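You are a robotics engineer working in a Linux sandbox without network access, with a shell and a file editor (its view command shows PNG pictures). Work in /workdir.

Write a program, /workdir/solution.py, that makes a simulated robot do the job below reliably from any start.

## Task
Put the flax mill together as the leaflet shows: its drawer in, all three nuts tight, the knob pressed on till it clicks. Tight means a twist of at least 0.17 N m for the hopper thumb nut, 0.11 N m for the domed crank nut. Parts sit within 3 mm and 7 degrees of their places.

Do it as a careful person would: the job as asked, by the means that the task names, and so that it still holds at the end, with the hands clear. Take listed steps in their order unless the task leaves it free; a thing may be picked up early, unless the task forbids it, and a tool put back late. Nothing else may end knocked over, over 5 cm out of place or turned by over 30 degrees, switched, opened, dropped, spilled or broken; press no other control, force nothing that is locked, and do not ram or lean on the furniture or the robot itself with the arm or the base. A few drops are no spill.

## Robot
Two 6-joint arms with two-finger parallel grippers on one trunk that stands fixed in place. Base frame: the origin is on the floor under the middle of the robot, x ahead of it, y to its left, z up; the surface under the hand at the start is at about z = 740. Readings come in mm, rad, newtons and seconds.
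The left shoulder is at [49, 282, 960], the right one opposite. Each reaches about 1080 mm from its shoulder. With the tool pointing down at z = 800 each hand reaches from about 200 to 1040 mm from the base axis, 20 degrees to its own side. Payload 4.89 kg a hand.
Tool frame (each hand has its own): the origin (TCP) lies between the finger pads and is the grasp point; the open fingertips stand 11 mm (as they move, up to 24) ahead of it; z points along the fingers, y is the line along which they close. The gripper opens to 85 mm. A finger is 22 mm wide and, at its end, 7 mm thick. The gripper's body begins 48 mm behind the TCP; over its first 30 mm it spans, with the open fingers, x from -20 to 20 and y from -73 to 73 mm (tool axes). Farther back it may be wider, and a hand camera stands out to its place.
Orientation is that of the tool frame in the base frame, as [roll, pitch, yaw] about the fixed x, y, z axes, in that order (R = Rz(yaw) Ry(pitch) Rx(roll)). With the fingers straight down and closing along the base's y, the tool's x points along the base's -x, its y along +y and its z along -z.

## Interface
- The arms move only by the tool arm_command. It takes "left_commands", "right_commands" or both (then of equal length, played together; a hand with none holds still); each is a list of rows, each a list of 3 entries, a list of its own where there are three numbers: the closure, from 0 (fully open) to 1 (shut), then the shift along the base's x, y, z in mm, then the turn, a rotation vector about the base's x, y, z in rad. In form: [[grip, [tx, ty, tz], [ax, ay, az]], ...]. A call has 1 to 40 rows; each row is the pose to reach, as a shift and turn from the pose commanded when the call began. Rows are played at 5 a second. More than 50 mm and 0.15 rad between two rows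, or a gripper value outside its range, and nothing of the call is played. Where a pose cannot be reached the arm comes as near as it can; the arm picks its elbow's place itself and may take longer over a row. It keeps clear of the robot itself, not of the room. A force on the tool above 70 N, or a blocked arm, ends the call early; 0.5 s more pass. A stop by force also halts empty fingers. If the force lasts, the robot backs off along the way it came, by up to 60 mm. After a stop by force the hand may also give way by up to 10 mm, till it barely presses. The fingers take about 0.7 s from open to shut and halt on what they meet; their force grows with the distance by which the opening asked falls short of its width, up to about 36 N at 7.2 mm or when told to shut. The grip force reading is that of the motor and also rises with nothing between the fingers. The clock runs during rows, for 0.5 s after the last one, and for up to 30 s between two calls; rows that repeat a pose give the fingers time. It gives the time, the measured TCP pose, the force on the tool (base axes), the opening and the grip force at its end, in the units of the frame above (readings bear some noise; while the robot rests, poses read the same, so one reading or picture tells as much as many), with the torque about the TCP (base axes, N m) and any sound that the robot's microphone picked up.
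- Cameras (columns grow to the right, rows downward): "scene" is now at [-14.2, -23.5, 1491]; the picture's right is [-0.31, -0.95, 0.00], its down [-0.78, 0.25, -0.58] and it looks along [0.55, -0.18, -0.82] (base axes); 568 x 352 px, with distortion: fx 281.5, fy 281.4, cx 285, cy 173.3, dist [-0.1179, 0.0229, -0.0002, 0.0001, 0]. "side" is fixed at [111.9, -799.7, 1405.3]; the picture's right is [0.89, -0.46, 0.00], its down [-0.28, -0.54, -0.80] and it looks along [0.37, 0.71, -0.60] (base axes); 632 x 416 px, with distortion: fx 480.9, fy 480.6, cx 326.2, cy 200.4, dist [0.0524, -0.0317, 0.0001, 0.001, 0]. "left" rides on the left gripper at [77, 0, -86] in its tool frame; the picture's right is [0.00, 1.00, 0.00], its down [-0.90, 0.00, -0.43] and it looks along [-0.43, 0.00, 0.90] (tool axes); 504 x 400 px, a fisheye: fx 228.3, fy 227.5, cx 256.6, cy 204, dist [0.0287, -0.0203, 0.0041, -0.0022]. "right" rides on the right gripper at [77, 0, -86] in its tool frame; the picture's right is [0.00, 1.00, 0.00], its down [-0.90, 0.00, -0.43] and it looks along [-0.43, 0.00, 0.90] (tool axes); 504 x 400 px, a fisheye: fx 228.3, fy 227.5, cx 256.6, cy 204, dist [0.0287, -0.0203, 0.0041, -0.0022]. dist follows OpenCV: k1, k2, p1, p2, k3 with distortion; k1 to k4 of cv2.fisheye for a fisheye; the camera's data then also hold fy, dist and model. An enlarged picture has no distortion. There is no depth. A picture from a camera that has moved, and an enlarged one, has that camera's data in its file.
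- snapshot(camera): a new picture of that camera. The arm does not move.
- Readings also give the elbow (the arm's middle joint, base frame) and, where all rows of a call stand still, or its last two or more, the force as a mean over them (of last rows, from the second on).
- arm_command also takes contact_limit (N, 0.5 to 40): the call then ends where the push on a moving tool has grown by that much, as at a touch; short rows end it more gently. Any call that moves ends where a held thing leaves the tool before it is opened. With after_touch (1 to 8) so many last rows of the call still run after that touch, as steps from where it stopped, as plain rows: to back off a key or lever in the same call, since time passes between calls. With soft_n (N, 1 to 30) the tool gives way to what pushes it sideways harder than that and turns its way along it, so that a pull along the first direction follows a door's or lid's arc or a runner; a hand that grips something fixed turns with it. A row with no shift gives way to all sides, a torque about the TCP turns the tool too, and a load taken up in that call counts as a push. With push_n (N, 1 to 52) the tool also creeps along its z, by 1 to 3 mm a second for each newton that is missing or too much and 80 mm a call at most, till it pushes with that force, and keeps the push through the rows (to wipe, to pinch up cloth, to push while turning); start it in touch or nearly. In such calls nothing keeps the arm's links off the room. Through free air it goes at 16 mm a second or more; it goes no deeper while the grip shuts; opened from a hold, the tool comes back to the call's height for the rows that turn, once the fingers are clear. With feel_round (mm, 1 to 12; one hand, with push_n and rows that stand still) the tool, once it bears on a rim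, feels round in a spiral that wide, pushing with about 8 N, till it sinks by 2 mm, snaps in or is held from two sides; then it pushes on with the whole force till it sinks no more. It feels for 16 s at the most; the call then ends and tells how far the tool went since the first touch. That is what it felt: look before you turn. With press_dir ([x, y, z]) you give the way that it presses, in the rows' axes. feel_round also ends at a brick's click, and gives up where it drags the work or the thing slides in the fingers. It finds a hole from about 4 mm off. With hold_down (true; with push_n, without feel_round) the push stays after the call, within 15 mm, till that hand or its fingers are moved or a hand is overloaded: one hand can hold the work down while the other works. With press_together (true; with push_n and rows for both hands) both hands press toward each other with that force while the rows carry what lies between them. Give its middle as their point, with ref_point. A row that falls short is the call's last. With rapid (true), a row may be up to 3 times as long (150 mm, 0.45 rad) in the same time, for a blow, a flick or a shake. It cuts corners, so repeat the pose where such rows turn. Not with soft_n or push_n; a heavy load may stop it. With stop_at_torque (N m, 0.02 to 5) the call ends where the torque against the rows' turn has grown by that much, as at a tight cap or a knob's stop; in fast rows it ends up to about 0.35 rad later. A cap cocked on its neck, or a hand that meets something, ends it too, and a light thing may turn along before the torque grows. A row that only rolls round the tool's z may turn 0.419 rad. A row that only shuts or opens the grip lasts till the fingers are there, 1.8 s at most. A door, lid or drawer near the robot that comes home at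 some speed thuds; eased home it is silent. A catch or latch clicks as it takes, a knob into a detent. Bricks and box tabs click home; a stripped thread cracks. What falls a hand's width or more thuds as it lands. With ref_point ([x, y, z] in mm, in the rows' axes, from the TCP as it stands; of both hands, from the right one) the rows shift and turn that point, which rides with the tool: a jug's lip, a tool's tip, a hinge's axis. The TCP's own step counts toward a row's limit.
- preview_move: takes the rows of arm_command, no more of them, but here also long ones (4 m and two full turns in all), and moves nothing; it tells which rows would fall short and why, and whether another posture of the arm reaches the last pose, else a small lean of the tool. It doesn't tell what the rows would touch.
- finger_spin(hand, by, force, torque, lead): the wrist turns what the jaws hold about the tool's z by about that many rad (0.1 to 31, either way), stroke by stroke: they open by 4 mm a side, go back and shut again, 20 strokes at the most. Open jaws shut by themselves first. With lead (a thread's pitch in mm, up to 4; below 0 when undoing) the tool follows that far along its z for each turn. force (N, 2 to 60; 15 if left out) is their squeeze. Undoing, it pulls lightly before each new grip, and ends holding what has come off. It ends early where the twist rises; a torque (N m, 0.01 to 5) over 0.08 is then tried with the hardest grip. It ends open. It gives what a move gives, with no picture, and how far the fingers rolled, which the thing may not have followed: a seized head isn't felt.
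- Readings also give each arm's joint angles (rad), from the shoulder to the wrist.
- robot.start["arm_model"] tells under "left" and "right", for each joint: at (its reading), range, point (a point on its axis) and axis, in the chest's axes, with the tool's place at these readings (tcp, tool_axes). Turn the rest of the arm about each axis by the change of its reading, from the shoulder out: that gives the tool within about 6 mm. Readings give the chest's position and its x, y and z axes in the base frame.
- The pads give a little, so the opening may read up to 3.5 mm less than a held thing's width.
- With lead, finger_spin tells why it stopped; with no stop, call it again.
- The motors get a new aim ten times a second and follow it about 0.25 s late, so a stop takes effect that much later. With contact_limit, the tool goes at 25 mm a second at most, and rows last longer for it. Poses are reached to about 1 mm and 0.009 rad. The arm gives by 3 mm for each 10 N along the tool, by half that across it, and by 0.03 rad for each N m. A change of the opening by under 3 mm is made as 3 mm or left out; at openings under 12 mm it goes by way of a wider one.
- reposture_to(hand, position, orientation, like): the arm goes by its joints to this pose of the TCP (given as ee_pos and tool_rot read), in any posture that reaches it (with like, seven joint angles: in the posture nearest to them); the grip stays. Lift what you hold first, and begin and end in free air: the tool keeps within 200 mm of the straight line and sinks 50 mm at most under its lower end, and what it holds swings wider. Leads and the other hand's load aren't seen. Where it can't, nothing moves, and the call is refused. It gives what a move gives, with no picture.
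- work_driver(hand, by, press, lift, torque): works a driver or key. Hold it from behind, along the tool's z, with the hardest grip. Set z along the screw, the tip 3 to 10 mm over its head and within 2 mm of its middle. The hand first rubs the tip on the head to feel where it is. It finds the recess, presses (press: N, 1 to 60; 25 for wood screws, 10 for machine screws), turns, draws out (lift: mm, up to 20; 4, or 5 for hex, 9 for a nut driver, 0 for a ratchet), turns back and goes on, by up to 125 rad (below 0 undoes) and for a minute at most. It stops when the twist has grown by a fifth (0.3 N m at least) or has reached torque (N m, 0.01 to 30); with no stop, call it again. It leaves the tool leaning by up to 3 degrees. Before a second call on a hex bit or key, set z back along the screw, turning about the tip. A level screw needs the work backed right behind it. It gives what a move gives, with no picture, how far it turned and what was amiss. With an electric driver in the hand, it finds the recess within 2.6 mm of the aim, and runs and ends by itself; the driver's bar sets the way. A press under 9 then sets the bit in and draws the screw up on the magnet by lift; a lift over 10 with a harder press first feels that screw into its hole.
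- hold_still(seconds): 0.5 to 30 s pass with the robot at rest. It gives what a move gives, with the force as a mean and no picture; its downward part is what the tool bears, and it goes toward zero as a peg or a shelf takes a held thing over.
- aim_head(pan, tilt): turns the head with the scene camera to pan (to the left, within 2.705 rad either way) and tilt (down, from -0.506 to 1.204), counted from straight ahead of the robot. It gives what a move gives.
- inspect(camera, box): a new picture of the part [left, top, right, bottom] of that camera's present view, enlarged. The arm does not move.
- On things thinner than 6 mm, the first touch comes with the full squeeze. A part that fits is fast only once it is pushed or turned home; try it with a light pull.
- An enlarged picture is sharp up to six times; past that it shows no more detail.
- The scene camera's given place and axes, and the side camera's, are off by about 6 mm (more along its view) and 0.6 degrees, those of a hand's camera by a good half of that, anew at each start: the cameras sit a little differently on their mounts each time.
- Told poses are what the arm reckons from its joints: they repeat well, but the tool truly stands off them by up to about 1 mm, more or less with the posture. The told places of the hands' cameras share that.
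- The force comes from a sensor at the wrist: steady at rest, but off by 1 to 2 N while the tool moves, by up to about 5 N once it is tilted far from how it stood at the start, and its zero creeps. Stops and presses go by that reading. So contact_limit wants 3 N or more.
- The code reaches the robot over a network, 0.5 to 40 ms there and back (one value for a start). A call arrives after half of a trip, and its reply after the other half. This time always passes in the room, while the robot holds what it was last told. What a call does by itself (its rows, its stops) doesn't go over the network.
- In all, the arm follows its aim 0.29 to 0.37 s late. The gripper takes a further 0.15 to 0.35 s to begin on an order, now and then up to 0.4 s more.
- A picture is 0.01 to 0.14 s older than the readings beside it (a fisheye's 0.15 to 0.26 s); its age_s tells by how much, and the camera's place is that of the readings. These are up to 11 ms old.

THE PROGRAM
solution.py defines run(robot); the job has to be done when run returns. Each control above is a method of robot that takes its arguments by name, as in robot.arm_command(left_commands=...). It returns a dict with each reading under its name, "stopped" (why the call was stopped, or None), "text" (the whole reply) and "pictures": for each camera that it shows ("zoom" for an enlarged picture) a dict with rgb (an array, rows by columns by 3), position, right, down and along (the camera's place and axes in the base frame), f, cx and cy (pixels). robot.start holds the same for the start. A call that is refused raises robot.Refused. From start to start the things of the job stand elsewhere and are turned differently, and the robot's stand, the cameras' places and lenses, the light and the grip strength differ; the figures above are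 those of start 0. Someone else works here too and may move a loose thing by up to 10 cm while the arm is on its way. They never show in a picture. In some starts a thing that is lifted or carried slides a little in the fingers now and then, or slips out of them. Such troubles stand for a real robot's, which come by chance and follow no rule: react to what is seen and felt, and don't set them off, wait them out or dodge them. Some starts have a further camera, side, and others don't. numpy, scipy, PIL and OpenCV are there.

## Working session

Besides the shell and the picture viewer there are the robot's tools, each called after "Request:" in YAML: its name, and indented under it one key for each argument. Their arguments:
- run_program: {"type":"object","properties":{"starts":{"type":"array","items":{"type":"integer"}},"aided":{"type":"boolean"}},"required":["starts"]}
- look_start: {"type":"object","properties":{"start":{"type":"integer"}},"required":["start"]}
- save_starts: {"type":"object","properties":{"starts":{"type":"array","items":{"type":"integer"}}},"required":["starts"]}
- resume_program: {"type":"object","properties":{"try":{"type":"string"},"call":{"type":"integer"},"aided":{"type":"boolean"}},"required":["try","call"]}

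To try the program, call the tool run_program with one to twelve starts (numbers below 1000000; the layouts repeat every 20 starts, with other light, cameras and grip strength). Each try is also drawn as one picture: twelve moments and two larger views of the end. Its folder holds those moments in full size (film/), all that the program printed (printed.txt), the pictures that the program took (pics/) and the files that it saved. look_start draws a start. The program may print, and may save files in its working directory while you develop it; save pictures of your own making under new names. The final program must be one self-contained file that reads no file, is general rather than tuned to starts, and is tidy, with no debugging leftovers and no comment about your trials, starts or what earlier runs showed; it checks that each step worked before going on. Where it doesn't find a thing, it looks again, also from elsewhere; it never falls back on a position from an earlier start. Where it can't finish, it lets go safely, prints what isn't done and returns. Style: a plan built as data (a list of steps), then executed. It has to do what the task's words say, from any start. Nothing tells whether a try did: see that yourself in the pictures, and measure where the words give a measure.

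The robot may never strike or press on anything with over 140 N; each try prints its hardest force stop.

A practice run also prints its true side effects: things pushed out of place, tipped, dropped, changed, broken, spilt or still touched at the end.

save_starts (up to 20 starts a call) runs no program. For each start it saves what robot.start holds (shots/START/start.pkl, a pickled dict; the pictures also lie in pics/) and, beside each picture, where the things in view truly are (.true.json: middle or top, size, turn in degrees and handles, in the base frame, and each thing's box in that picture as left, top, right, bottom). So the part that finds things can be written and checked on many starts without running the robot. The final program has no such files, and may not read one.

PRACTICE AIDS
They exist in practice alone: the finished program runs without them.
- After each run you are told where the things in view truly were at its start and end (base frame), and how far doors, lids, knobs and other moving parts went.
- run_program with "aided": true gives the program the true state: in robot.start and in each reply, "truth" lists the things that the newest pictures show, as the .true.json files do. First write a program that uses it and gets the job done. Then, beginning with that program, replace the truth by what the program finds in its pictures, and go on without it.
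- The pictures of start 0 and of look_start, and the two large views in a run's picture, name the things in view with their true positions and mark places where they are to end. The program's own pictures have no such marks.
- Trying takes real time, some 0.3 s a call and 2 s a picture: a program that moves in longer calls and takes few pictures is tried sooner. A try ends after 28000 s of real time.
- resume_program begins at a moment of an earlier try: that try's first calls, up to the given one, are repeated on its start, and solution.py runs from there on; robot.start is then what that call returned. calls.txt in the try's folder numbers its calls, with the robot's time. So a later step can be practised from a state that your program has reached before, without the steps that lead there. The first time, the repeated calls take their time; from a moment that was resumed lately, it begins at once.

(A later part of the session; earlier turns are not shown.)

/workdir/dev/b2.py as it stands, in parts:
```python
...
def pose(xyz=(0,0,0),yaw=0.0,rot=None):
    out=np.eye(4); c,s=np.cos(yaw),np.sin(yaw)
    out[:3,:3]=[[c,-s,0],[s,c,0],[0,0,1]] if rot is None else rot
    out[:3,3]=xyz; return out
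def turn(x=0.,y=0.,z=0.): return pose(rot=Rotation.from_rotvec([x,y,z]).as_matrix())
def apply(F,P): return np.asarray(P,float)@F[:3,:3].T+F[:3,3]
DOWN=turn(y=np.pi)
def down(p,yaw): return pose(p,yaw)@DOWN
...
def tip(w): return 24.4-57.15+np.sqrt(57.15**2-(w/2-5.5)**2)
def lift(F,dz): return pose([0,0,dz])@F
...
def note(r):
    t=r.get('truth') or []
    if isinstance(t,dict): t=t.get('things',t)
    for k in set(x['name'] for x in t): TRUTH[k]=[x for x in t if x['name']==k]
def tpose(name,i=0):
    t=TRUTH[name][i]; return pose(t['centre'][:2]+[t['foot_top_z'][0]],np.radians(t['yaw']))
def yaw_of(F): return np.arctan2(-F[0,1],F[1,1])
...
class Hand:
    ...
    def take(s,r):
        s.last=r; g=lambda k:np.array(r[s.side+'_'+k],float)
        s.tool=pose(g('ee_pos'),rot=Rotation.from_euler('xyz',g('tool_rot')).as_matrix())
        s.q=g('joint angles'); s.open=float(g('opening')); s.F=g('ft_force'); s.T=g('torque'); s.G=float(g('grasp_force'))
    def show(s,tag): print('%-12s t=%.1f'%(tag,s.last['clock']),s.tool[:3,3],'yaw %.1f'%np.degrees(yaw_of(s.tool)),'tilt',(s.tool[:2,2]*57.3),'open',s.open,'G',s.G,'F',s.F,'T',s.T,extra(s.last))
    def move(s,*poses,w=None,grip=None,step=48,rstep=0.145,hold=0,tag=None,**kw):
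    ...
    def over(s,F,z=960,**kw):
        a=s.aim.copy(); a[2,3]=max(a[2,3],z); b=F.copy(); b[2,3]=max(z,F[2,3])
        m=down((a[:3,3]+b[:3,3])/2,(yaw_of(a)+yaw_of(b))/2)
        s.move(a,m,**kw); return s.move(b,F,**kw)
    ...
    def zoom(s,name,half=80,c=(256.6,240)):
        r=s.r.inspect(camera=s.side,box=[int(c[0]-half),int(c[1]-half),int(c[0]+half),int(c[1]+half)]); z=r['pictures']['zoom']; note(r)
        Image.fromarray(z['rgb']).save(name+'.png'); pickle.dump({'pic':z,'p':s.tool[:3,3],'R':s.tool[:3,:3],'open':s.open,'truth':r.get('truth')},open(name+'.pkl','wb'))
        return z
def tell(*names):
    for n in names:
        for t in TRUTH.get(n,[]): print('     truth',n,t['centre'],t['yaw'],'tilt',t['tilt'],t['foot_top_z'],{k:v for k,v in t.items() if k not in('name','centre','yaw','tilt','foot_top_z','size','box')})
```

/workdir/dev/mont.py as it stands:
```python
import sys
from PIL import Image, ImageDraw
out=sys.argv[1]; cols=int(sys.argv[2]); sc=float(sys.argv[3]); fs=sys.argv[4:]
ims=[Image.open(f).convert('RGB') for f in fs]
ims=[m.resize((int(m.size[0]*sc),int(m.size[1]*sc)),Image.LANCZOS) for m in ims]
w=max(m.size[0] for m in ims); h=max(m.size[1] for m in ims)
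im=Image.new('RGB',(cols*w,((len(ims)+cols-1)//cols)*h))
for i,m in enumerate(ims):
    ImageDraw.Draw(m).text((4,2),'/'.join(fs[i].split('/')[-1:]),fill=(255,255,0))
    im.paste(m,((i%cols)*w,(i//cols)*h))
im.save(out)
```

```bash
cd /workdir; cat runs/010_start3/printed.txt | cut -c1-160
```

```text
aim 92.3 yaw 91.9 q6 -1.330 Tz -0.13 [-0.6  0.2 -0.1] 22.4 []
aim 94.1 yaw 93.8 q6 -1.365 Tz -0.13 [ 0.1  0.  -0.7] 22.4 []
aim 95.8 yaw 95.3 q6 -1.389 Tz -0.15 [-0.7 -0.5 -0.8] 22.4 []
aim 97.5 yaw 97.4 q6 -1.426 Tz -0.1 [ 0.2  0.2 -0.8] 22.4 []
aim 99.2 yaw 98.9 q6 -1.452 Tz -0.08 [-0.4 -0.4 -0.3] 22.4 []
aim 100.9 yaw 100.6 q6 -1.482 Tz -0.08 [-0.2 -0.1 -0.5] 22.4 []
aim 102.7 yaw 102.3 q6 -1.511 Tz -0.08 [ 0.  -0.4 -0.6] 22.4 []
aim 104.4 yaw 104.1 q6 -1.543 Tz -0.07 [-0.2 -0.3 -0.3] 22.4 []
aim 106.1 yaw 106.0 q6 -1.574 Tz -0.07 [-0.2 -0.1 -0.2] 22.4 []
aim 107.8 yaw 107.6 q6 -1.604 Tz -0.07 [-0.3 -0.3 -0.7] 22.4 []
     truth hopper thumb nut [679.0, -178.0, 747.0] 75.0 tilt 0 [740.0, 754.0] {}
     truth hopper thumb nut [589.0, -133.0, 833.0] 107.0 tilt 0 [826.0, 840.0] {}
     truth mill body [597.0, -68.0, 789.0] -97.0 tilt 0 [740.0, 839.0] {}
aim 106.1 yaw 106.3 q6 -1.580 Tz 0.04 [ 0.4 -0.1 -0.4] 22.4 []
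aim 104.4 yaw 104.4 q6 -1.548 Tz 0.05 [ 0.  -0.2 -0.6] 22.4 []
aim 102.7 yaw 102.7 q6 -1.518 Tz 0.07 [-0.6 -0.1 -0.1] 22.4 []
aim 100.9 yaw 101.0 q6 -1.489 Tz 0.08 [ 0.1 -0.1 -0.2] 22.4 []
aim 99.2 yaw 99.2 q6 -1.457 Tz 0.09 [-0.7 -0.3  0.4] 22.4 []
aim 97.5 yaw 97.5 q6 -1.429 Tz 0.11 [ 0.9 -0.2 -0.7] 22.4 []
aim 95.8 yaw 95.9 q6 -1.400 Tz 0.11 [-1.3 -0.7  0.9] 22.4 []
aim 94.1 yaw 94.4 q6 -1.375 Tz 0.15 [-0.3 -0.5 -0.4] 22.4 []
aim 92.3 yaw 92.6 q6 -1.342 Tz 0.14 [ 0.3 -0.2 -0.6] 22.4 []
aim 90.6 yaw 90.7 q6 -1.311 Tz 0.15 [ 1.5  0.4 -0.1] 22.4 []
aim 88.9 yaw 89.2 q6 -1.283 Tz 0.2 [-0.1 -0.3 -0.1] 22.0 []
aim 87.2 yaw 87.3 q6 -1.251 Tz 0.16 [ 1.3  0.6 -0.8] 22.0 []
aim 85.5 yaw 85.7 q6 -1.223 Tz 0.23 [ 0.6  0.  -0.3] 22.0 []
aim 83.7 yaw 84.0 q6 -1.192 Tz 0.22 [ 0.8  0.6 -0.3] 22.4 []
aim 82.0 yaw 82.3 q6 -1.164 Tz 0.23 [-0.3  0.5 -0.2] 22.4 []
aim 80.3 yaw 80.6 q6 -1.134 Tz 0.25 [ 0.1 -0.3 -0.2] 22.4 []
aim 78.6 yaw 79.0 q6 -1.107 Tz 0.28 [-0.5 -1.1  0.6] 22.4 []
aim 76.9 yaw 77.4 q6 -1.079 Tz 0.3 [-0.9 -0.5  1. ] 22.4 []
aim 75.1 yaw 75.8 q6 -1.049 Tz 0.28 [ 0.4  0.4 -0.2] 22.4 []
aim 73.4 yaw 73.9 q6 -1.016 Tz 0.36 [-1.1  0.   0.5] 22.4 []
aim 71.7 yaw 72.3 q6 -0.988 Tz 0.27 [ 1.  -0.5 -0.4] 22.4 []
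aim 70.0 yaw 70.7 q6 -0.962 Tz 0.36 [-1.1 -0.2  1.5] 22.4 []
aim 68.3 yaw 68.7 q6 -0.927 Tz 0.4 [-0.2  0.2 -0.4] 22.4 []
aim 66.6 yaw 67.2 q6 -0.899 Tz 0.34 [ 1.  -0.4 -0.5] 22.8 []
aim 64.8 yaw 65.4 q6 -0.869 Tz 0.3 [ 0.6  2.8 -0.1] 22.8 []
aim 63.1 yaw 63.8 q6 -0.841 Tz 0.34 [-0.9 -0.4  1.1] 22.8 []
     truth hopper thumb nut [679.0, -178.0, 747.0] 75.0 tilt 0 [740.0, 754.0] {}
     truth hopper thumb nut [589.0, -133.0, 833.0] 72.0 tilt 0 [826.0, 840.0] {}
     truth mill body [597.0, -68.0, 789.0] -97.0 tilt 0 [740.0, 839.0] {}
aim 59.7 yaw 59.9 q6 -0.775 Tz 0.25 [ 0.8 -0.5 -0.6] 22.8 []
aim 56.2 yaw 56.6 q6 -0.712 Tz 0.22 [ 0.1 -0.5 -0.1] 22.8 []
aim 52.8 yaw 53.1 q6 -0.653 Tz 0.16 [ 0.9  0.  -0.7] 22.8 []
aim 49.4 yaw 49.5 q6 -0.590 Tz 0.13 [-0.1 -0.6 -0.2] 22.8 []
aim 45.9 yaw 46.0 q6 -0.529 Tz 0.03 [ 0.1 -0.4 -0.4] 22.4 []
aim 42.5 yaw 42.7 q6 -0.471 Tz 0.15 [ 0.1 -0.3 -0.2] 22.4 []
aim 39.1 yaw 39.6 q6 -0.417 Tz 0.24 [ 0.2 -0.6 -0.5] 22.4 []
aim 35.6 yaw 36.1 q6 -0.356 Tz 0.36 [ 0.8 -0.9 -0.4] 22.4 []
aim 32.2 yaw 32.6 q6 -0.297 Tz 0.31 [ 0.4 -1.3 -0.7] 22.8 []
aim 28.7 yaw 29.2 q6 -0.237 Tz 0.33 [ 0.1 -0.7 -0.5] 22.8 []
     truth hopper thumb nut [679.0, -178.0, 747.0] 75.0 tilt 0 [740.0, 754.0] {}
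     truth hopper thumb nut [588.0, -133.0, 833.0] 70.0 tilt 0 [826.0, 840.0] {}
     truth mill body [597.0, -68.0, 789.0] -97.0 tilt 0 [740.0, 839.0] {}
```

```bash
cd /workdir; cat > dev/e9.py <<'EOF'
def run(robot):
    note(robot.start); L,R=Hand(robot,'left'),Hand(robot,'right')
    L.move(lift(L.aim,60)); L.move(down([450,350,1050],0),w=85); note(robot.snapshot(camera='side'))
    B=tpose('mill body'); H=R
    def job(name,w,ztip,y1,y2,seat,name2,top=176,xo=0,release=True):
        D=tpose(name)
        if name=='mill crank': D=D@pose([-35.3,0,0])
        g=down(apply(D,[xo,0,ztip+tip(w)]),y1)
        H.over(lift(g,30),w=w+16,z=980); H.move(g,contact_limit=8,tag='at '+name); H.move(grip=1,tag='grip'); H.zoom(name2+'_grip',70); tell(name)
        off=H.tool[2,3]-740
        G=down(apply(B,[xo,0,seat+off]),y2)
        H.over(lift(G,top-seat+12),z=980); H.move(lift(G,top-seat),tag='hover'); print('   aim',G[:3,3]); H.zoom(name2+'_hover',70); tell(name)
        H.move(lift(G,-4),contact_limit=5,tag='down'); H.zoom(name2+'_down',70); tell(name,'burr spindle')
        if release: H.move(w=w+14,tag='open'); H.move(lift(H.aim,45)); H.zoom(name2+'_after',50,(256.6,225)); tell(name)
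    job('flanged bush',21,11.5,1.2,0,122.4,'bush')
    job('hopper cover',56,1.5,0.3,0,132,'cover')
    job('spacer collar',26,2,0,0,143,'collar')
    job('mill crank',14,1.2,np.radians(85),np.radians(-97),154,'crank',xo=26)
    job('domed crank nut',23,3,1.2,0,162,'dome',release=False)
EOF
cat dev/b2.py dev/e9.py > solution.py
```

```text
(no output)
```

Request:
resume_program:
  try: "007_start3"
  call: 72
  aided: true

```text
start 3: the program ran to its end; ended at 193 s after 70 calls; force stops 0; side effects: mill top is still touched; picture: runs/011_start3/film.png
truly, at the start (base frame, mm): mill body middle [584.0, -66.0, 789.0], turned -98.0 degrees; burr ring middle [377.0, -25.0, 751.0], turned -154.0 degrees; burr spindle middle [679.0, -52.0, 792.0], turned 14.0 degrees; mill hopper middle [616.0, 140.0, 766.0], turned -110.0 degrees; flanged bush middle [504.0, -216.0, 751.0], turned 20.0 degrees; hopper cover middle [388.0, -147.0, 744.0], turned -82.0 degrees; spacer collar middle [513.0, -338.0, 745.0], turned 176.0 degrees; mill crank middle [381.0, -348.0, 752.0], turned 85.0 degrees; meal drawer middle [460.0, 212.0, 761.0], turned -176.0 degrees; hopper thumb nut middle [679.0, -178.0, 747.0], turned 75.0 degrees; hopper thumb nut middle [623.0, -258.0, 747.0], turned 70.0 degrees; domed crank nut middle [545.0, -233.0, 749.0], turned 1.0 degrees; crank knob middle [596.0, -311.0, 756.0], turned 165.0 degrees; leaflet middle [850.0, -72.0, 873.0], turned -87.0 degrees
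truly, at the end (base frame, mm): mill body middle [597.0, -67.0, 789.0], turned -97.0 degrees; burr ring middle [598.0, -67.0, 819.0], turned -97.0 degrees; burr spindle middle [597.0, -67.0, 860.0], turned -6.0 degrees; mill hopper middle [597.0, -67.0, 846.0], turned -97.0 degrees; flanged bush middle [597.0, -67.0, 871.0], turned -46.0 degrees; hopper cover middle [597.0, -67.0, 876.0], turned -97.0 degrees; spacer collar middle [597.0, -66.0, 887.0], turned 179.0 degrees; mill crank middle [593.0, -104.0, 900.0], turned -96.0 degrees; meal drawer middle [578.0, -64.0, 773.0], turned -97.0 degrees; hopper thumb nut middle [679.0, -178.0, 747.0], turned 75.0 degrees; hopper thumb nut middle [623.0, -258.0, 747.0], turned 70.0 degrees; domed crank nut middle [597.0, -67.0, 917.0], turned -67.0 degrees; crank knob middle [596.0, -311.0, 756.0], turned 165.0 degrees; leaflet middle [850.0, -72.0, 873.0], turned -87.0 degrees
e [597.0, -67.0, 860.0] -7.0 tilt 0 [808.0, 912.0] {}
open         t=154.3 [596.6 -67.2 907.9] yaw 0.1 tilt [-0.17 -0.49] open 40.2 G 0.2 F [ 0.1  0.  -0.1] T [ 0.   -0.01  0.  ] []
     truth spacer collar [597.0, -67.0, 887.0] 176.0 tilt 0 [882.0, 893.0] {}
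at mill crank t=162.2 [ 380.  -357.   765.4] yaw 84.7 tilt [0.04 0.11] open 30.4 G 0.1 F [-0.7  0.1  0. ] T [-0.01 -0.1   0.  ] []
grip         t=163.5 [ 379.9 -357.   765.4] yaw 84.7 tilt [0.04 0.11] open 13.6 G 44.9 F [-0.2  0.1  0.3] T [-0.01  0.01  0.  ] []
     truth mill crank [381.0, -348.0, 753.0] 85.0 tilt 0 [740.0, 765.0] {}
hover        t=171.6 [594.4 -93.1 941.5] yaw -97.0 tilt [0.12 0.22] open 13.6 G 44.9 F [ 0.1  0.  -1.2] T [ 0.01 -0.01  0.01] []
   aim [593.83 -92.81 919.4 ]
     truth mill crank [593.0, -102.0, 928.0] -97.0 tilt 0 [916.0, 941.0] {}
down         t=173.8 [594.4 -93.1 918.1] yaw -97.0 tilt [0.12 0.22] open 13.6 G 45.4 F [ 0.4 -0.1  1. ] T [0.03 0.05 0.  ] ["stopped in row 1 (right hand): the force on the tool changed by as much as was asked; the commanded pose now lies on the row's line, as far along as the tool got"]
     truth mill crank [593.0, -102.0, 905.0] -97.0 tilt 0 [892.0, 918.0] {}
     truth burr spindle [597.0, -66.0, 860.0] -7.0 tilt 0 [808.0, 912.0] {}
open         t=175.3 [594.3 -93.1 918.1] yaw -97.0 tilt [0.12 0.22] open 27.6 G 0.1 F [ 0.6 -0.1  0.5] T [0.02 0.06 0.  ] []
     truth mill crank [593.0, -105.0, 899.0] -97.0 tilt 13 [877.0, 922.0] {}
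at domed crank nut t=184.7 [ 544.6 -232.7  766.9] yaw 68.7 tilt [0.12 0.38] open 38.8 G 0.1 F [ 0.   0.2 -0.3] T [-0.03 -0.02  0.  ] []
grip         t=186.2 [ 544.6 -232.7  767.1] yaw 68.7 tilt [0.12 0.38] open 24.1 G 44.8 F [0.1 0.  0.5] T [ 0.   -0.01  0.01] []
     truth domed crank nut [544.0, -233.0, 749.0] 1.0 tilt 1 [740.0, 758.0] {}
hover        t=191.9 [596.6 -66.6 943.2] yaw 0.1 tilt [ 0.4  -0.09] open 24.1 G 45.1 F [ 0.3  0.  -0.8] T [-0.01  0.03  0.  ] []
   aim [597.  -67.  929.1]
     truth domed crank nut [596.0, -67.0, 925.0] -68.0 tilt 1 [916.0, 934.0] {}
down         t=193.4 [597.3 -66.9 935.3] yaw 0.1 tilt [0.57 0.02] open 23.4 G 45.0 F [ 0.7 -0.4  0.3] T [ 0.03 -0.03 -0.02] ["stopped in row 1 (right hand): the force on the tool changed by as much as was asked; the commanded pose now lies on the row's line, as far along as the tool got"]
     truth domed crank nut [597.0, -67.0, 917.0] -67.0 tilt 0 [908.0, 926.0] {}
     truth burr spindle [597.0, -67.0, 860.0] -6.0 tilt 0 [808.0, 912.0] {}
```

```bash
cd /workdir; r=runs/011_start3; cat $r/printed.txt | cut -c1-190;  python3 dev/mont.py pics/m1.png 4 0.8 $r/bush_{grip,hover,down,after}.png $r/cover_{grip,hover,down,after}.png $r/collar_{grip,hover,down,after}.png $r/crank_{grip,hover,down,after}.png $r/dome_{grip,hover,down}.png; tail -3 $r/calls.txt
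```

```text
at flanged bush t=106.9 [ 503.7 -215.5  776.3] yaw 68.7 tilt [ 0.19 -0.07] open 37.1 G 0.1 F [ 0.3 -0.1 -0.3] T [0.03 0.03 0.01] []
grip         t=108.4 [ 503.7 -215.5  776.3] yaw 68.7 tilt [ 0.19 -0.07] open 22.0 G 45.0 F [ 0.3  0.  -0.1] T [-0.01  0.03  0.01] []
     truth flanged bush [503.0, -216.0, 751.0] 20.0 tilt 0 [740.0, 761.0] {}
hover        t=114.1 [596.6 -66.8 952.6] yaw -0.0 tilt [-0.11  0.21] open 22.0 G 44.6 F [ 0.2 -0.1 -0.3] T [0.02 0.01 0.  ] []
   aim [597.  -67.  898.7]
     truth flanged bush [596.0, -67.0, 927.0] -49.0 tilt 1 [916.0, 938.0] {}
down         t=117.6 [596.9 -66.9 897.2] yaw -0.0 tilt [-0.11  0.21] open 22.0 G 44.6 F [0.4 0.  0.4] T [0. 0. 0.] ["stopped in row 2 (right hand): the force on the tool changed by as much a
     truth flanged bush [597.0, -67.0, 872.0] -49.0 tilt 0 [861.0, 882.0] {}
     truth burr spindle [597.0, -67.0, 860.0] -7.0 tilt 0 [808.0, 912.0] {}
open         t=119.1 [596.9 -66.9 897.2] yaw -0.0 tilt [-0.11  0.21] open 34.6 G 0.0 F [ 0.   0.2 -0.3] T [-0.03 -0.02  0.  ] []
     truth flanged bush [597.0, -67.0, 871.0] -49.0 tilt 0 [861.0, 882.0] {}
at hopper cover t=125.9 [ 387.6 -147.1  761.3] yaw 17.3 tilt [ 0.12 -0.18] open 72.8 G 0.0 F [-0.1 -0.2  0.1] T [ 0.02 -0.02  0.01] []
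grip         t=128.0 [ 387.5 -147.2  761.4] yaw 17.3 tilt [ 0.12 -0.18] open 57.7 G 44.6 F [-0.1  0.1  0.2] T [-0.01 -0.03  0.01] []
     truth hopper cover [388.0, -147.0, 745.0] -82.0 tilt 0 [740.0, 749.0] {}
hover        t=133.2 [597.1 -66.8 937.4] yaw 0.1 tilt [ 0.23 -0.09] open 57.7 G 44.5 F [ 0.2 -0.3 -0.4] T [0.03 0.01 0.  ] []
   aim [597.  -67.  893.4]
     truth hopper cover [598.0, -67.0, 920.0] -99.0 tilt 0 [916.0, 925.0] {}
down         t=135.8 [597.3 -66.6 901.8] yaw 0.1 tilt [0.23 0.03] open 57.7 G 44.8 F [-0.1 -0.7 -0.2] T [ 0.1  -0.03 -0.01] ["stopped in row 1 (right hand): the force on the tool changed by 
     truth hopper cover [598.0, -67.0, 885.0] -99.0 tilt 8 [876.0, 894.0] {}
     truth burr spindle [597.0, -67.0, 860.0] -7.0 tilt 0 [808.0, 912.0] {}
open         t=137.3 [597.3 -66.6 901.9] yaw 0.1 tilt [ 0.23 -0.09] open 70.3 G 0.1 F [ 0.  -0.5 -0.2] T [ 0.07 -0.03 -0.01] []
     truth hopper cover [597.0, -67.0, 876.0] -97.0 tilt 0 [872.0, 881.0] {}
at spacer collar t=143.9 [ 512.9 -338.4  765.7] yaw 0.1 tilt [-0.17 -0.49] open 42.3 G 0.0 F [0.3 0.  0.1] T [0.01 0.02 0.  ] []
grip         t=145.4 [ 512.8 -338.4  765.8] yaw 0.1 tilt [-0.17 -0.49] open 26.2 G 44.8 F [-0.2  0.   0. ] T [ 0.   -0.04  0.  ] []
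     truth spacer collar [513.0, -338.0, 745.0] 176.0 tilt 0 [740.0, 751.0] {}
hover        t=150.3 [596.9 -67.2 942.3] yaw 0.1 tilt [-0.11 -0.38] open 26.2 G 44.9 F [ 0.  -0.3 -0.3] T [ 0.04 -0.01  0.  ] []
   aim [597.  -67.  908.8]
     truth spacer collar [597.0, -67.0, 922.0] 176.0 tilt 0 [916.0, 927.0] {}
down         t=152.8 [596.6 -67.2 907.8] yaw 0.1 tilt [-0.17 -0.38] open 26.2 G 44.2 F [ 0.3 -0.1  0.3] T [ 0.03 -0.02  0.  ] ["stopped in row 1 (right hand): the force on the tool changed b
     truth spacer collar [597.0, -67.0, 887.0] 176.0 tilt 0 [882.0, 893.0] {}
     truth burr spindle [597.0, -67.0, 860.0] -7.0 tilt 0 [808.0, 912.0] {}
open         t=154.3 [596.6 -67.2 907.9] yaw 0.1 tilt [-0.17 -0.49] open 40.2 G 0.2 F [ 0.1  0.  -0.1] T [ 0.   -0.01  0.  ] []
     truth spacer collar [597.0, -67.0, 887.0] 176.0 tilt 0 [882.0, 893.0] {}
at mill crank t=162.2 [ 380.  -357.   765.4] yaw 84.7 tilt [0.04 0.11] open 30.4 G 0.1 F [-0.7  0.1  0. ] T [-0.01 -0.1   0.  ] []
grip         t=163.5 [ 379.9 -357.   765.4] yaw 84.7 tilt [0.04 0.11] open 13.6 G 44.9 F [-0.2  0.1  0.3] T [-0.01  0.01  0.  ] []
     truth mill crank [381.0, -348.0, 753.0] 85.0 tilt 0 [740.0, 765.0] {}
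hover        t=171.6 [594.4 -93.1 941.5] yaw -97.0 tilt [0.12 0.22] open 13.6 G 44.9 F [ 0.1  0.  -1.2] T [ 0.01 -0.01  0.01] []
   aim [593.83 -92.81 919.4 ]
     truth mill crank [593.0, -102.0, 928.0] -97.0 tilt 0 [916.0, 941.0] {}
down         t=173.8 [594.4 -93.1 918.1] yaw -97.0 tilt [0.12 0.22] open 13.6 G 45.4 F [ 0.4 -0.1  1. ] T [0.03 0.05 0.  ] ["stopped in row 1 (right hand): the force on the tool changed by a
     truth mill crank [593.0, -102.0, 905.0] -97.0 tilt 0 [892.0, 918.0] {}
     truth burr spindle [597.0, -66.0, 860.0] -7.0 tilt 0 [808.0, 912.0] {}
open         t=175.3 [594.3 -93.1 918.1] yaw -97.0 tilt [0.12 0.22] open 27.6 G 0.1 F [ 0.6 -0.1  0.5] T [0.02 0.06 0.  ] []
     truth mill crank [593.0, -105.0, 899.0] -97.0 tilt 13 [877.0, 922.0] {}
at domed crank nut t=184.7 [ 544.6 -232.7  766.9] yaw 68.7 tilt [0.12 0.38] open 38.8 G 0.1 F [ 0.   0.2 -0.3] T [-0.03 -0.02  0.  ] []
grip         t=186.2 [ 544.6 -232.7  767.1] yaw 68.7 tilt [0.12 0.38] open 24.1 G 44.8 F [0.1 0.  0.5] T [ 0.   -0.01  0.01] []
     truth domed crank nut [544.0, -233.0, 749.0] 1.0 tilt 1 [740.0, 758.0] {}
hover        t=191.9 [596.6 -66.6 943.2] yaw 0.1 tilt [ 0.4  -0.09] open 24.1 G 45.1 F [ 0.3  0.  -0.8] T [-0.01  0.03  0.  ] []
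   aim [597.  -67.  929.1]
     truth domed crank nut [596.0, -67.0, 925.0] -68.0 tilt 1 [916.0, 934.0] {}
down         t=193.4 [597.3 -66.9 935.3] yaw 0.1 tilt [0.57 0.02] open 23.4 G 45.0 F [ 0.7 -0.4  0.3] T [ 0.03 -0.03 -0.02] ["stopped in row 1 (right hand): the force on the tool changed by 
     truth domed crank nut [597.0, -67.0, 917.0] -67.0 tilt 0 [908.0, 926.0] {}
     truth burr spindle [597.0, -67.0, 860.0] -6.0 tilt 0 [808.0, 912.0] {}
140 191.9 s inspect
141 193.4 s arm_command
142 193.4 s inspect
```

View /workdir/pics/m1.png

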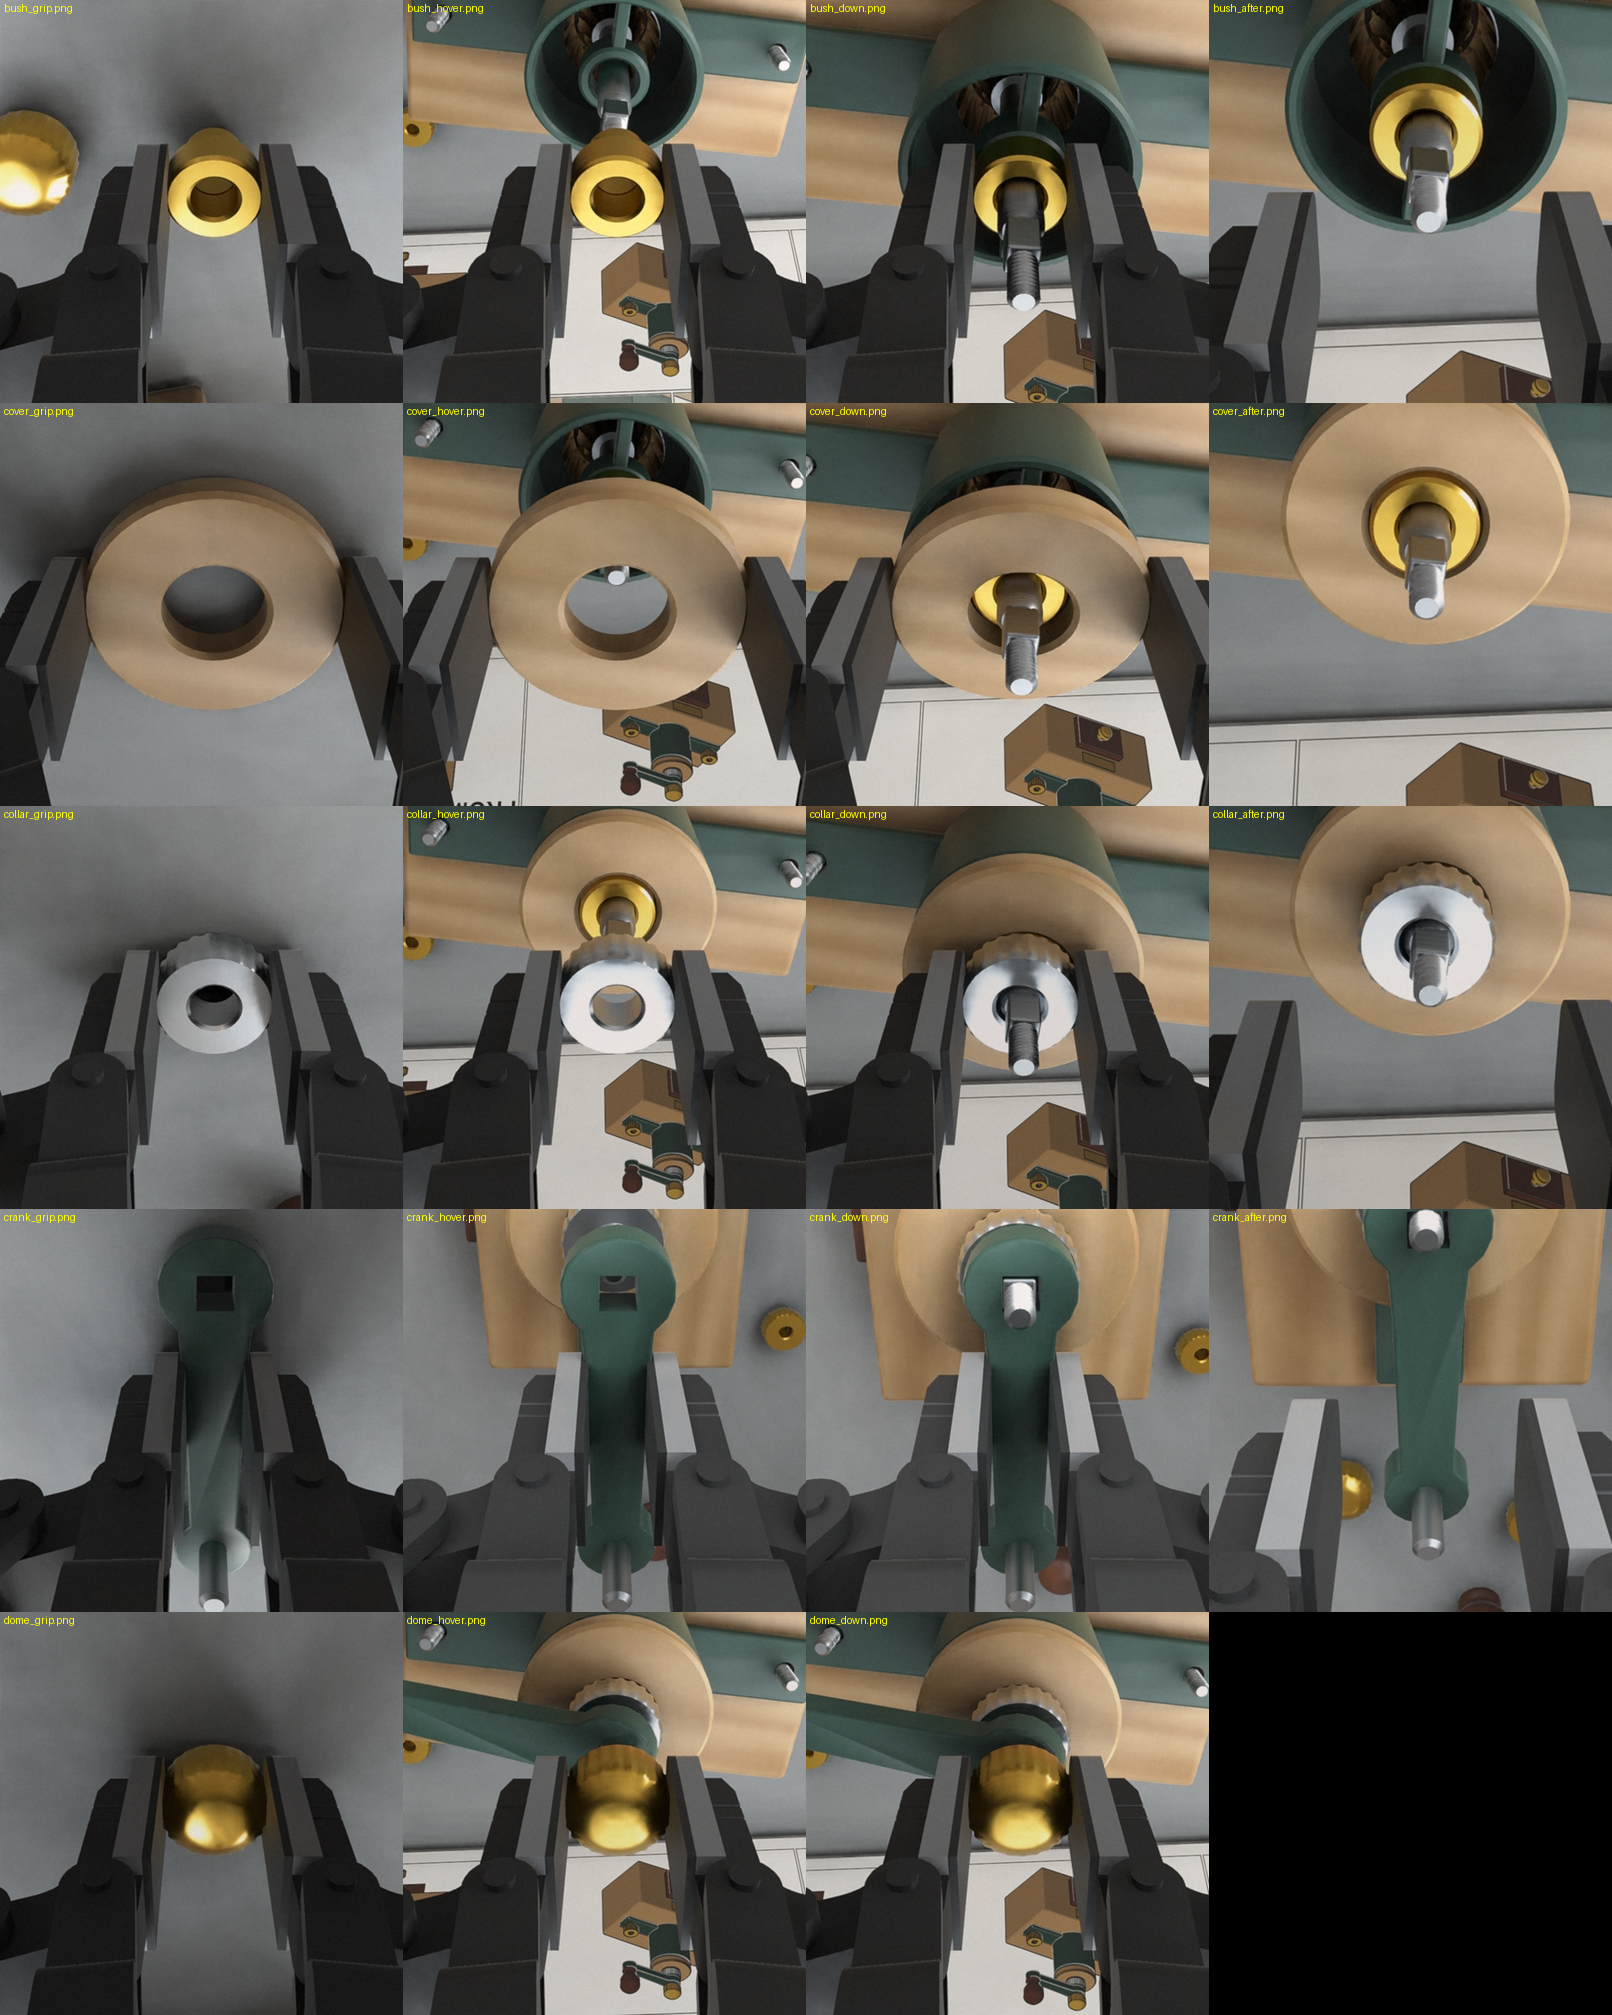

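```bash
cd /workdir; cat > dev/e10.py <<'EOF'
def run(robot):
    note(robot.start); L,R=Hand(robot,'left'),Hand(robot,'right'); H=R
    p=H.tool[:3,3].copy()
    shut,opn=1-15/85,1-31/85
    H.grip=shut
    for i in range(3):
        H.move(H.aim@turn(z=0.7),tag='turn'); H.zoom('t%d'%i,90); tell('domed crank nut','mill crank','burr spindle')
    pitch=1.0; a=5.0; n=12
    for call in range(10):
        rows=[[opn,[0,0,0],[0,0,0]]]; z=0
        y=yaw_of(H.aim); back=2.6-y
        m=int(np.ceil(back/0.41))
        for i in range(1,m+1): rows.append([opn,[0,0,0],[0,0,back*i/m]])
        rows.append([shut,[0,0,z],[0,0,back]])
        for i in range(1,n+1): z-=pitch*a/n/6.283; rows.append([shut,[0,0,z],[0,0,back-a*i/n]])
        t0=time.time(); r=robot.arm_command(right_commands=rows,stop_at_torque=0.08); H.take(r); H.aim=H.tool.copy(); H.show('call %d %.0fs'%(call,time.time()-t0)); H.zoom('s%d'%call,90); tell('domed crank nut','mill crank','burr spindle')
        if r['stopped']: break
EOF
cat dev/b2.py dev/e10.py > solution.py
```

```text
(no output)
```

Request:
resume_program:
  try: "011_start3"
  call: 141
  aided: true

```text
start 3: the program ran to its end; ended at 278 s after 26 calls; force stops 0; side effects: mill crank is still touched; mill top is still touched; picture: runs/012_start3/film.png
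truly, at the start (base frame, mm): mill body middle [584.0, -66.0, 789.0], turned -98.0 degrees; burr ring middle [377.0, -25.0, 751.0], turned -154.0 degrees; burr spindle middle [679.0, -52.0, 792.0], turned 14.0 degrees; mill hopper middle [616.0, 140.0, 766.0], turned -110.0 degrees; flanged bush middle [504.0, -216.0, 751.0], turned 20.0 degrees; hopper cover middle [388.0, -147.0, 744.0], turned -82.0 degrees; spacer collar middle [513.0, -338.0, 745.0], turned 176.0 degrees; mill crank middle [381.0, -348.0, 752.0], turned 85.0 degrees; meal drawer middle [460.0, 212.0, 761.0], turned -176.0 degrees; hopper thumb nut middle [679.0, -178.0, 747.0], turned 75.0 degrees; hopper thumb nut middle [623.0, -258.0, 747.0], turned 70.0 degrees; domed crank nut middle [545.0, -233.0, 749.0], turned 1.0 degrees; crank knob middle [596.0, -311.0, 756.0], turned 165.0 degrees; leaflet middle [850.0, -72.0, 873.0], turned -87.0 degrees
truly, at the end (base frame, mm): mill body middle [597.0, -67.0, 789.0], turned -97.0 degrees; burr ring middle [598.0, -67.0, 819.0], turned -97.0 degrees; burr spindle middle [597.0, -67.0, 860.0], turned 172.0 degrees; mill hopper middle [597.0, -67.0, 846.0], turned -97.0 degrees; flanged bush middle [597.0, -67.0, 871.0], turned -49.0 degrees; hopper cover middle [597.0, -67.0, 876.0], turned -97.0 degrees; spacer collar middle [597.0, -67.0, 887.0], turned 161.0 degrees; mill crank middle [602.0, -29.0, 901.0], turned 81.0 degrees; meal drawer middle [578.0, -64.0, 773.0], turned -97.0 degrees; hopper thumb nut middle [679.0, -178.0, 747.0], turned 75.0 degrees; hopper thumb nut middle [623.0, -258.0, 747.0], turned 70.0 degrees; domed crank nut middle [597.0, -66.0, 914.0], turned -174.0 degrees; crank knob middle [596.0, -311.0, 756.0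], turned 165.0 degrees; leaflet middle [850.0, -72.0, 873.0], turned -87.0 degrees
.9 tilt [ 0.7  -0.18] open 23.4 G 44.0 F [ 0.9 -0.1  0.3] T [0.01 0.03 0.02] []
     truth domed crank nut [597.0, -67.0, 916.0] 106.0 tilt 0 [907.0, 924.0] {}
     truth mill crank [567.0, -89.0, 900.0] -145.0 tilt 11 [879.0, 921.0] {}
     truth burr spindle [597.0, -67.0, 860.0] -55.0 tilt 0 [808.0, 912.0] {}
call 4 25s   t=239.7 [597.1 -66.8 931.7] yaw -137.5 tilt [ 0.71 -0.18] open 24.1 G 44.1 F [-0.5  0.   1.6] T [-0.03 -0.08  0.02] []
     truth domed crank nut [597.0, -67.0, 915.0] 179.0 tilt 0 [906.0, 924.0] {}
     truth mill crank [635.0, -70.0, 900.0] -5.0 tilt 12 [878.0, 921.0] {}
     truth burr spindle [597.0, -67.0, 860.0] 84.0 tilt 0 [808.0, 912.0] {}
call 5 23s   t=247.2 [596.4 -67.1 930.8] yaw -137.4 tilt [ 0.99 -0.15] open 23.4 G 44.3 F [ 0.  -0.7 -0.1] T [ 0.07 -0.06  0.  ] []
     truth domed crank nut [597.0, -67.0, 915.0] -107.0 tilt 0 [906.0, 924.0] {}
     truth mill crank [560.0, -65.0, 900.0] 177.0 tilt 11 [879.0, 921.0] {}
     truth burr spindle [597.0, -67.0, 860.0] -93.0 tilt 0 [808.0, 912.0] {}
call 6 20s   t=254.9 [596.7 -67.  930. ] yaw -137.6 tilt [ 0.99 -0.07] open 24.1 G 44.6 F [-0.1 -1.7  2.4] T [-0.03  0.03  0.02] []
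     truth domed crank nut [597.0, -67.0, 915.0] -34.0 tilt 0 [906.0, 924.0] {}
     truth mill crank [634.0, -60.0, 900.0] 10.0 tilt 12 [878.0, 921.0] {}
     truth burr spindle [597.0, -67.0, 860.0] 99.0 tilt 0 [808.0, 912.0] {}
call 7 23s   t=262.6 [596.8 -67.1 929.3] yaw -137.5 tilt [ 0.87 -0.18] open 23.4 G 44.4 F [-0.6 -0.6  2.2] T [ 0.04 -0.09  0.01] []
     truth domed crank nut [597.0, -67.0, 914.0] 39.0 tilt 0 [905.0, 923.0] {}
     truth mill crank [566.0, -88.0, 900.0] -146.0 tilt 11 [879.0, 921.0] {}
     truth burr spindle [597.0, -67.0, 860.0] -56.0 tilt 0 [808.0, 912.0] {}
call 8 24s   t=270.3 [596.5 -66.7 928.7] yaw -137.4 tilt [ 1.03 -0.27] open 24.1 G 43.7 F [ 1.2 -0.9  1.9] T [ 0.03 -0.14  0.01] []
     truth domed crank nut [597.0, -67.0, 914.0] 112.0 tilt 0 [905.0, 923.0] {}
     truth mill crank [634.0, -73.0, 901.0] -11.0 tilt 11 [880.0, 922.0] {}
     truth burr spindle [597.0, -67.0, 860.0] 79.0 tilt 0 [808.0, 912.0] {}
call 9 21s   t=277.8 [596.6 -66.9 928.1] yaw -137.9 tilt [ 0.99 -0.07] open 23.4 G 44.7 F [-0.3 -0.1  2.7] T [-0.01 -0.05  0.02] []
     truth domed crank nut [597.0, -66.0, 914.0] -174.0 tilt 0 [905.0, 923.0] {}
     truth mill crank [602.0, -29.0, 901.0] 81.0 tilt 11 [879.0, 922.0] {}
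     truth burr spindle [597.0, -67.0, 860.0] 172.0 tilt 0 [808.0, 912.0] {}
```

```bash
cd /workdir; r=runs/012_start3; cat $r/printed.txt | cut -c1-190; cat $r/calls.txt | tail -28
```

```text
turn         t=195.1 [596.7 -67.2 935.2] yaw -40.2 tilt [0.46 0.1 ] open 23.4 G 44.4 F [ 0.1 -1.  -0.5] T [ 0.07 -0.01  0.01] []
     truth domed crank nut [596.0, -67.0, 917.0] -107.0 tilt 0 [908.0, 926.0] {}
     truth mill crank [572.0, -95.0, 900.0] -131.0 tilt 11 [879.0, 921.0] {}
     truth burr spindle [597.0, -67.0, 860.0] -41.0 tilt 0 [808.0, 912.0] {}
turn         t=197.0 [596.7 -67.5 935.2] yaw -80.3 tilt [0.68 0.29] open 23.4 G 44.8 F [ 0. -1.  0.] T [-0.09  0.06  0.01] []
     truth domed crank nut [597.0, -67.0, 917.0] -147.0 tilt 0 [908.0, 926.0] {}
     truth mill crank [560.0, -74.0, 900.0] -169.0 tilt 12 [878.0, 921.0] {}
     truth burr spindle [597.0, -67.0, 860.0] -79.0 tilt 0 [808.0, 912.0] {}
turn         t=198.9 [596.4 -67.2 935.2] yaw -120.4 tilt [0.77 0.34] open 23.4 G 44.7 F [-0.1 -1.  -0.7] T [-0.02  0.01 -0.01] []
     truth domed crank nut [597.0, -66.0, 917.0] 173.0 tilt 0 [908.0, 926.0] {}
     truth mill crank [563.0, -50.0, 900.0] 153.0 tilt 12 [878.0, 922.0] {}
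     truth burr spindle [597.0, -67.0, 860.0] -117.0 tilt 0 [808.0, 912.0] {}
call 0 20s   t=206.9 [596.6 -67.1 934.9] yaw -137.9 tilt [ 0.99 -0.07] open 23.4 G 35.8 F [ 1.  -0.8 -0.3] T [ 0.05  0.05 -0.01] []
     truth domed crank nut [597.0, -67.0, 917.0] -114.0 tilt 0 [908.0, 926.0] {}
     truth mill crank [609.0, -102.0, 900.0] -71.0 tilt 12 [878.0, 921.0] {}
     truth burr spindle [597.0, -67.0, 860.0] 19.0 tilt 0 [808.0, 912.0] {}
call 1 17s   t=214.4 [596.7 -66.5 934.1] yaw -137.5 tilt [ 1.15 -0.24] open 23.4 G 44.4 F [ 0.3  0.1 -0.3] T [ 0.   -0.03  0.01] []
     truth domed crank nut [598.0, -66.0, 917.0] -41.0 tilt 1 [908.0, 926.0] {}
     truth mill crank [616.0, -33.0, 900.0] 61.0 tilt 12 [878.0, 922.0] {}
     truth burr spindle [597.0, -66.0, 860.0] 151.0 tilt 1 [808.0, 912.0] {}
call 2 18s   t=222.4 [596.6 -66.6 933.3] yaw -137.1 tilt [ 0.99 -0.22] open 24.1 G 37.4 F [ 0.2 -0.5 -0.1] T [0.04 0.01 0.  ] []
     truth domed crank nut [597.0, -66.0, 916.0] 32.0 tilt 0 [907.0, 925.0] {}
     truth mill crank [577.0, -98.0, 900.0] -122.0 tilt 11 [879.0, 921.0] {}
     truth burr spindle [597.0, -67.0, 860.0] -33.0 tilt 0 [808.0, 912.0] {}
call 3 26s   t=230.8 [596.5 -67.1 932.5] yaw -137.9 tilt [ 0.7  -0.18] open 23.4 G 44.0 F [ 0.9 -0.1  0.3] T [0.01 0.03 0.02] []
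     truth domed crank nut [597.0, -67.0, 916.0] 106.0 tilt 0 [907.0, 924.0] {}
     truth mill crank [567.0, -89.0, 900.0] -145.0 tilt 11 [879.0, 921.0] {}
     truth burr spindle [597.0, -67.0, 860.0] -55.0 tilt 0 [808.0, 912.0] {}
call 4 25s   t=239.7 [597.1 -66.8 931.7] yaw -137.5 tilt [ 0.71 -0.18] open 24.1 G 44.1 F [-0.5  0.   1.6] T [-0.03 -0.08  0.02] []
     truth domed crank nut [597.0, -67.0, 915.0] 179.0 tilt 0 [906.0, 924.0] {}
     truth mill crank [635.0, -70.0, 900.0] -5.0 tilt 12 [878.0, 921.0] {}
     truth burr spindle [597.0, -67.0, 860.0] 84.0 tilt 0 [808.0, 912.0] {}
call 5 23s   t=247.2 [596.4 -67.1 930.8] yaw -137.4 tilt [ 0.99 -0.15] open 23.4 G 44.3 F [ 0.  -0.7 -0.1] T [ 0.07 -0.06  0.  ] []
     truth domed crank nut [597.0, -67.0, 915.0] -107.0 tilt 0 [906.0, 924.0] {}
     truth mill crank [560.0, -65.0, 900.0] 177.0 tilt 11 [879.0, 921.0] {}
     truth burr spindle [597.0, -67.0, 860.0] -93.0 tilt 0 [808.0, 912.0] {}
call 6 20s   t=254.9 [596.7 -67.  930. ] yaw -137.6 tilt [ 0.99 -0.07] open 24.1 G 44.6 F [-0.1 -1.7  2.4] T [-0.03  0.03  0.02] []
     truth domed crank nut [597.0, -67.0, 915.0] -34.0 tilt 0 [906.0, 924.0] {}
     truth mill crank [634.0, -60.0, 900.0] 10.0 tilt 12 [878.0, 921.0] {}
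     truth burr spindle [597.0, -67.0, 860.0] 99.0 tilt 0 [808.0, 912.0] {}
call 7 23s   t=262.6 [596.8 -67.1 929.3] yaw -137.5 tilt [ 0.87 -0.18] open 23.4 G 44.4 F [-0.6 -0.6  2.2] T [ 0.04 -0.09  0.01] []
     truth domed crank nut [597.0, -67.0, 914.0] 39.0 tilt 0 [905.0, 923.0] {}
     truth mill crank [566.0, -88.0, 900.0] -146.0 tilt 11 [879.0, 921.0] {}
     truth burr spindle [597.0, -67.0, 860.0] -56.0 tilt 0 [808.0, 912.0] {}
call 8 24s   t=270.3 [596.5 -66.7 928.7] yaw -137.4 tilt [ 1.03 -0.27] open 24.1 G 43.7 F [ 1.2 -0.9  1.9] T [ 0.03 -0.14  0.01] []
     truth domed crank nut [597.0, -67.0, 914.0] 112.0 tilt 0 [905.0, 923.0] {}
     truth mill crank [634.0, -73.0, 901.0] -11.0 tilt 11 [880.0, 922.0] {}
     truth burr spindle [597.0, -67.0, 860.0] 79.0 tilt 0 [808.0, 912.0] {}
call 9 21s   t=277.8 [596.6 -66.9 928.1] yaw -137.9 tilt [ 0.99 -0.07] open 23.4 G 44.7 F [-0.3 -0.1  2.7] T [-0.01 -0.05  0.02] []
     truth domed crank nut [597.0, -66.0, 914.0] -174.0 tilt 0 [905.0, 923.0] {}
     truth mill crank [602.0, -29.0, 901.0] 81.0 tilt 11 [879.0, 922.0] {}
     truth burr spindle [597.0, -67.0, 860.0] 172.0 tilt 0 [808.0, 912.0] {}
140 191.9 s inspect
141 193.4 s arm_command
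142 195.1 s arm_command
143 195.2 s inspect
144 197.0 s arm_command
145 197.1 s inspect
146 198.9 s arm_command
147 199.0 s inspect
148 206.9 s arm_command
149 207.0 s inspect
150 214.4 s arm_command
151 214.5 s inspect
152 222.4 s arm_command
153 222.4 s inspect
154 230.8 s arm_command
155 230.8 s inspect
156 239.7 s arm_command
157 239.7 s inspect
158 247.2 s arm_command
159 247.2 s inspect
160 254.9 s arm_command
161 254.9 s inspect
162 262.6 s arm_command
163 262.6 s inspect
164 270.3 s arm_command
165 270.4 s inspect
166 277.8 s arm_command
167 277.9 s inspect
```

```bash
cd /workdir; cat > dev/e11.py <<'EOF'
def run(robot):
    L,R=Hand(robot,'left'),Hand(robot,'right')
    L.move(down([450,350,1050],0)); R.move(down([450,-350,1050],0))
    def row(H,F,g=0.6): return [g,list(F[:3,3]-H.aim[:3,3]),list(Rotation.from_matrix(F[:3,:3]@H.aim[:3,:3].T).as_rotvec())]
    base={'left':np.array([60,420.]),'right':np.array([60,-420.])}
    for b in ((330,0),(500,-60),(680,-120)):
        b=np.array(b,float)
        for Bk,T in ((L,R),(R,L)):
            d=base[Bk.side]-b; phi0=np.arctan2(d[1],d[0]); e=b-base[T.side]; mid=np.arctan2(e[1],e[0])
            for dphi in (-50,-25,0,25,50):
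                for tau in (35,55):
                    phi=phi0+np.radians(dphi); t=np.radians(tau)
                    F=pose([*b,740+148],phi+np.pi)@pose([-66,0,0])@DOWN@turn(y=-t)@pose([0,0,-24])
                    N=lambda y:down([*b,740+188],mid+y)
                    tr=[N(0)]*2+[N(0.0),N(1.3),N(2.6),N(1.3),N(0),N(-1.3),N(-2.6)]
                    br=[pose([0,0,60])@F@pose([0,0,-60]),F@pose([0,0,-40])]+[F]*7
                    try:
                        r=robot.preview_move(**{T.side+'_commands':[row(T,x) for x in tr],Bk.side+'_commands':[row(Bk,x) for x in br]})
                        print(b,Bk.side,dphi,tau,F[:3,2],r['text'].replace('\n',' | ')[:330])
                    except robot.Refused as ex: print('refused',ex); return
EOF
cat dev/b2.py dev/e11.py > solution.py
```

```text
(no output)
```

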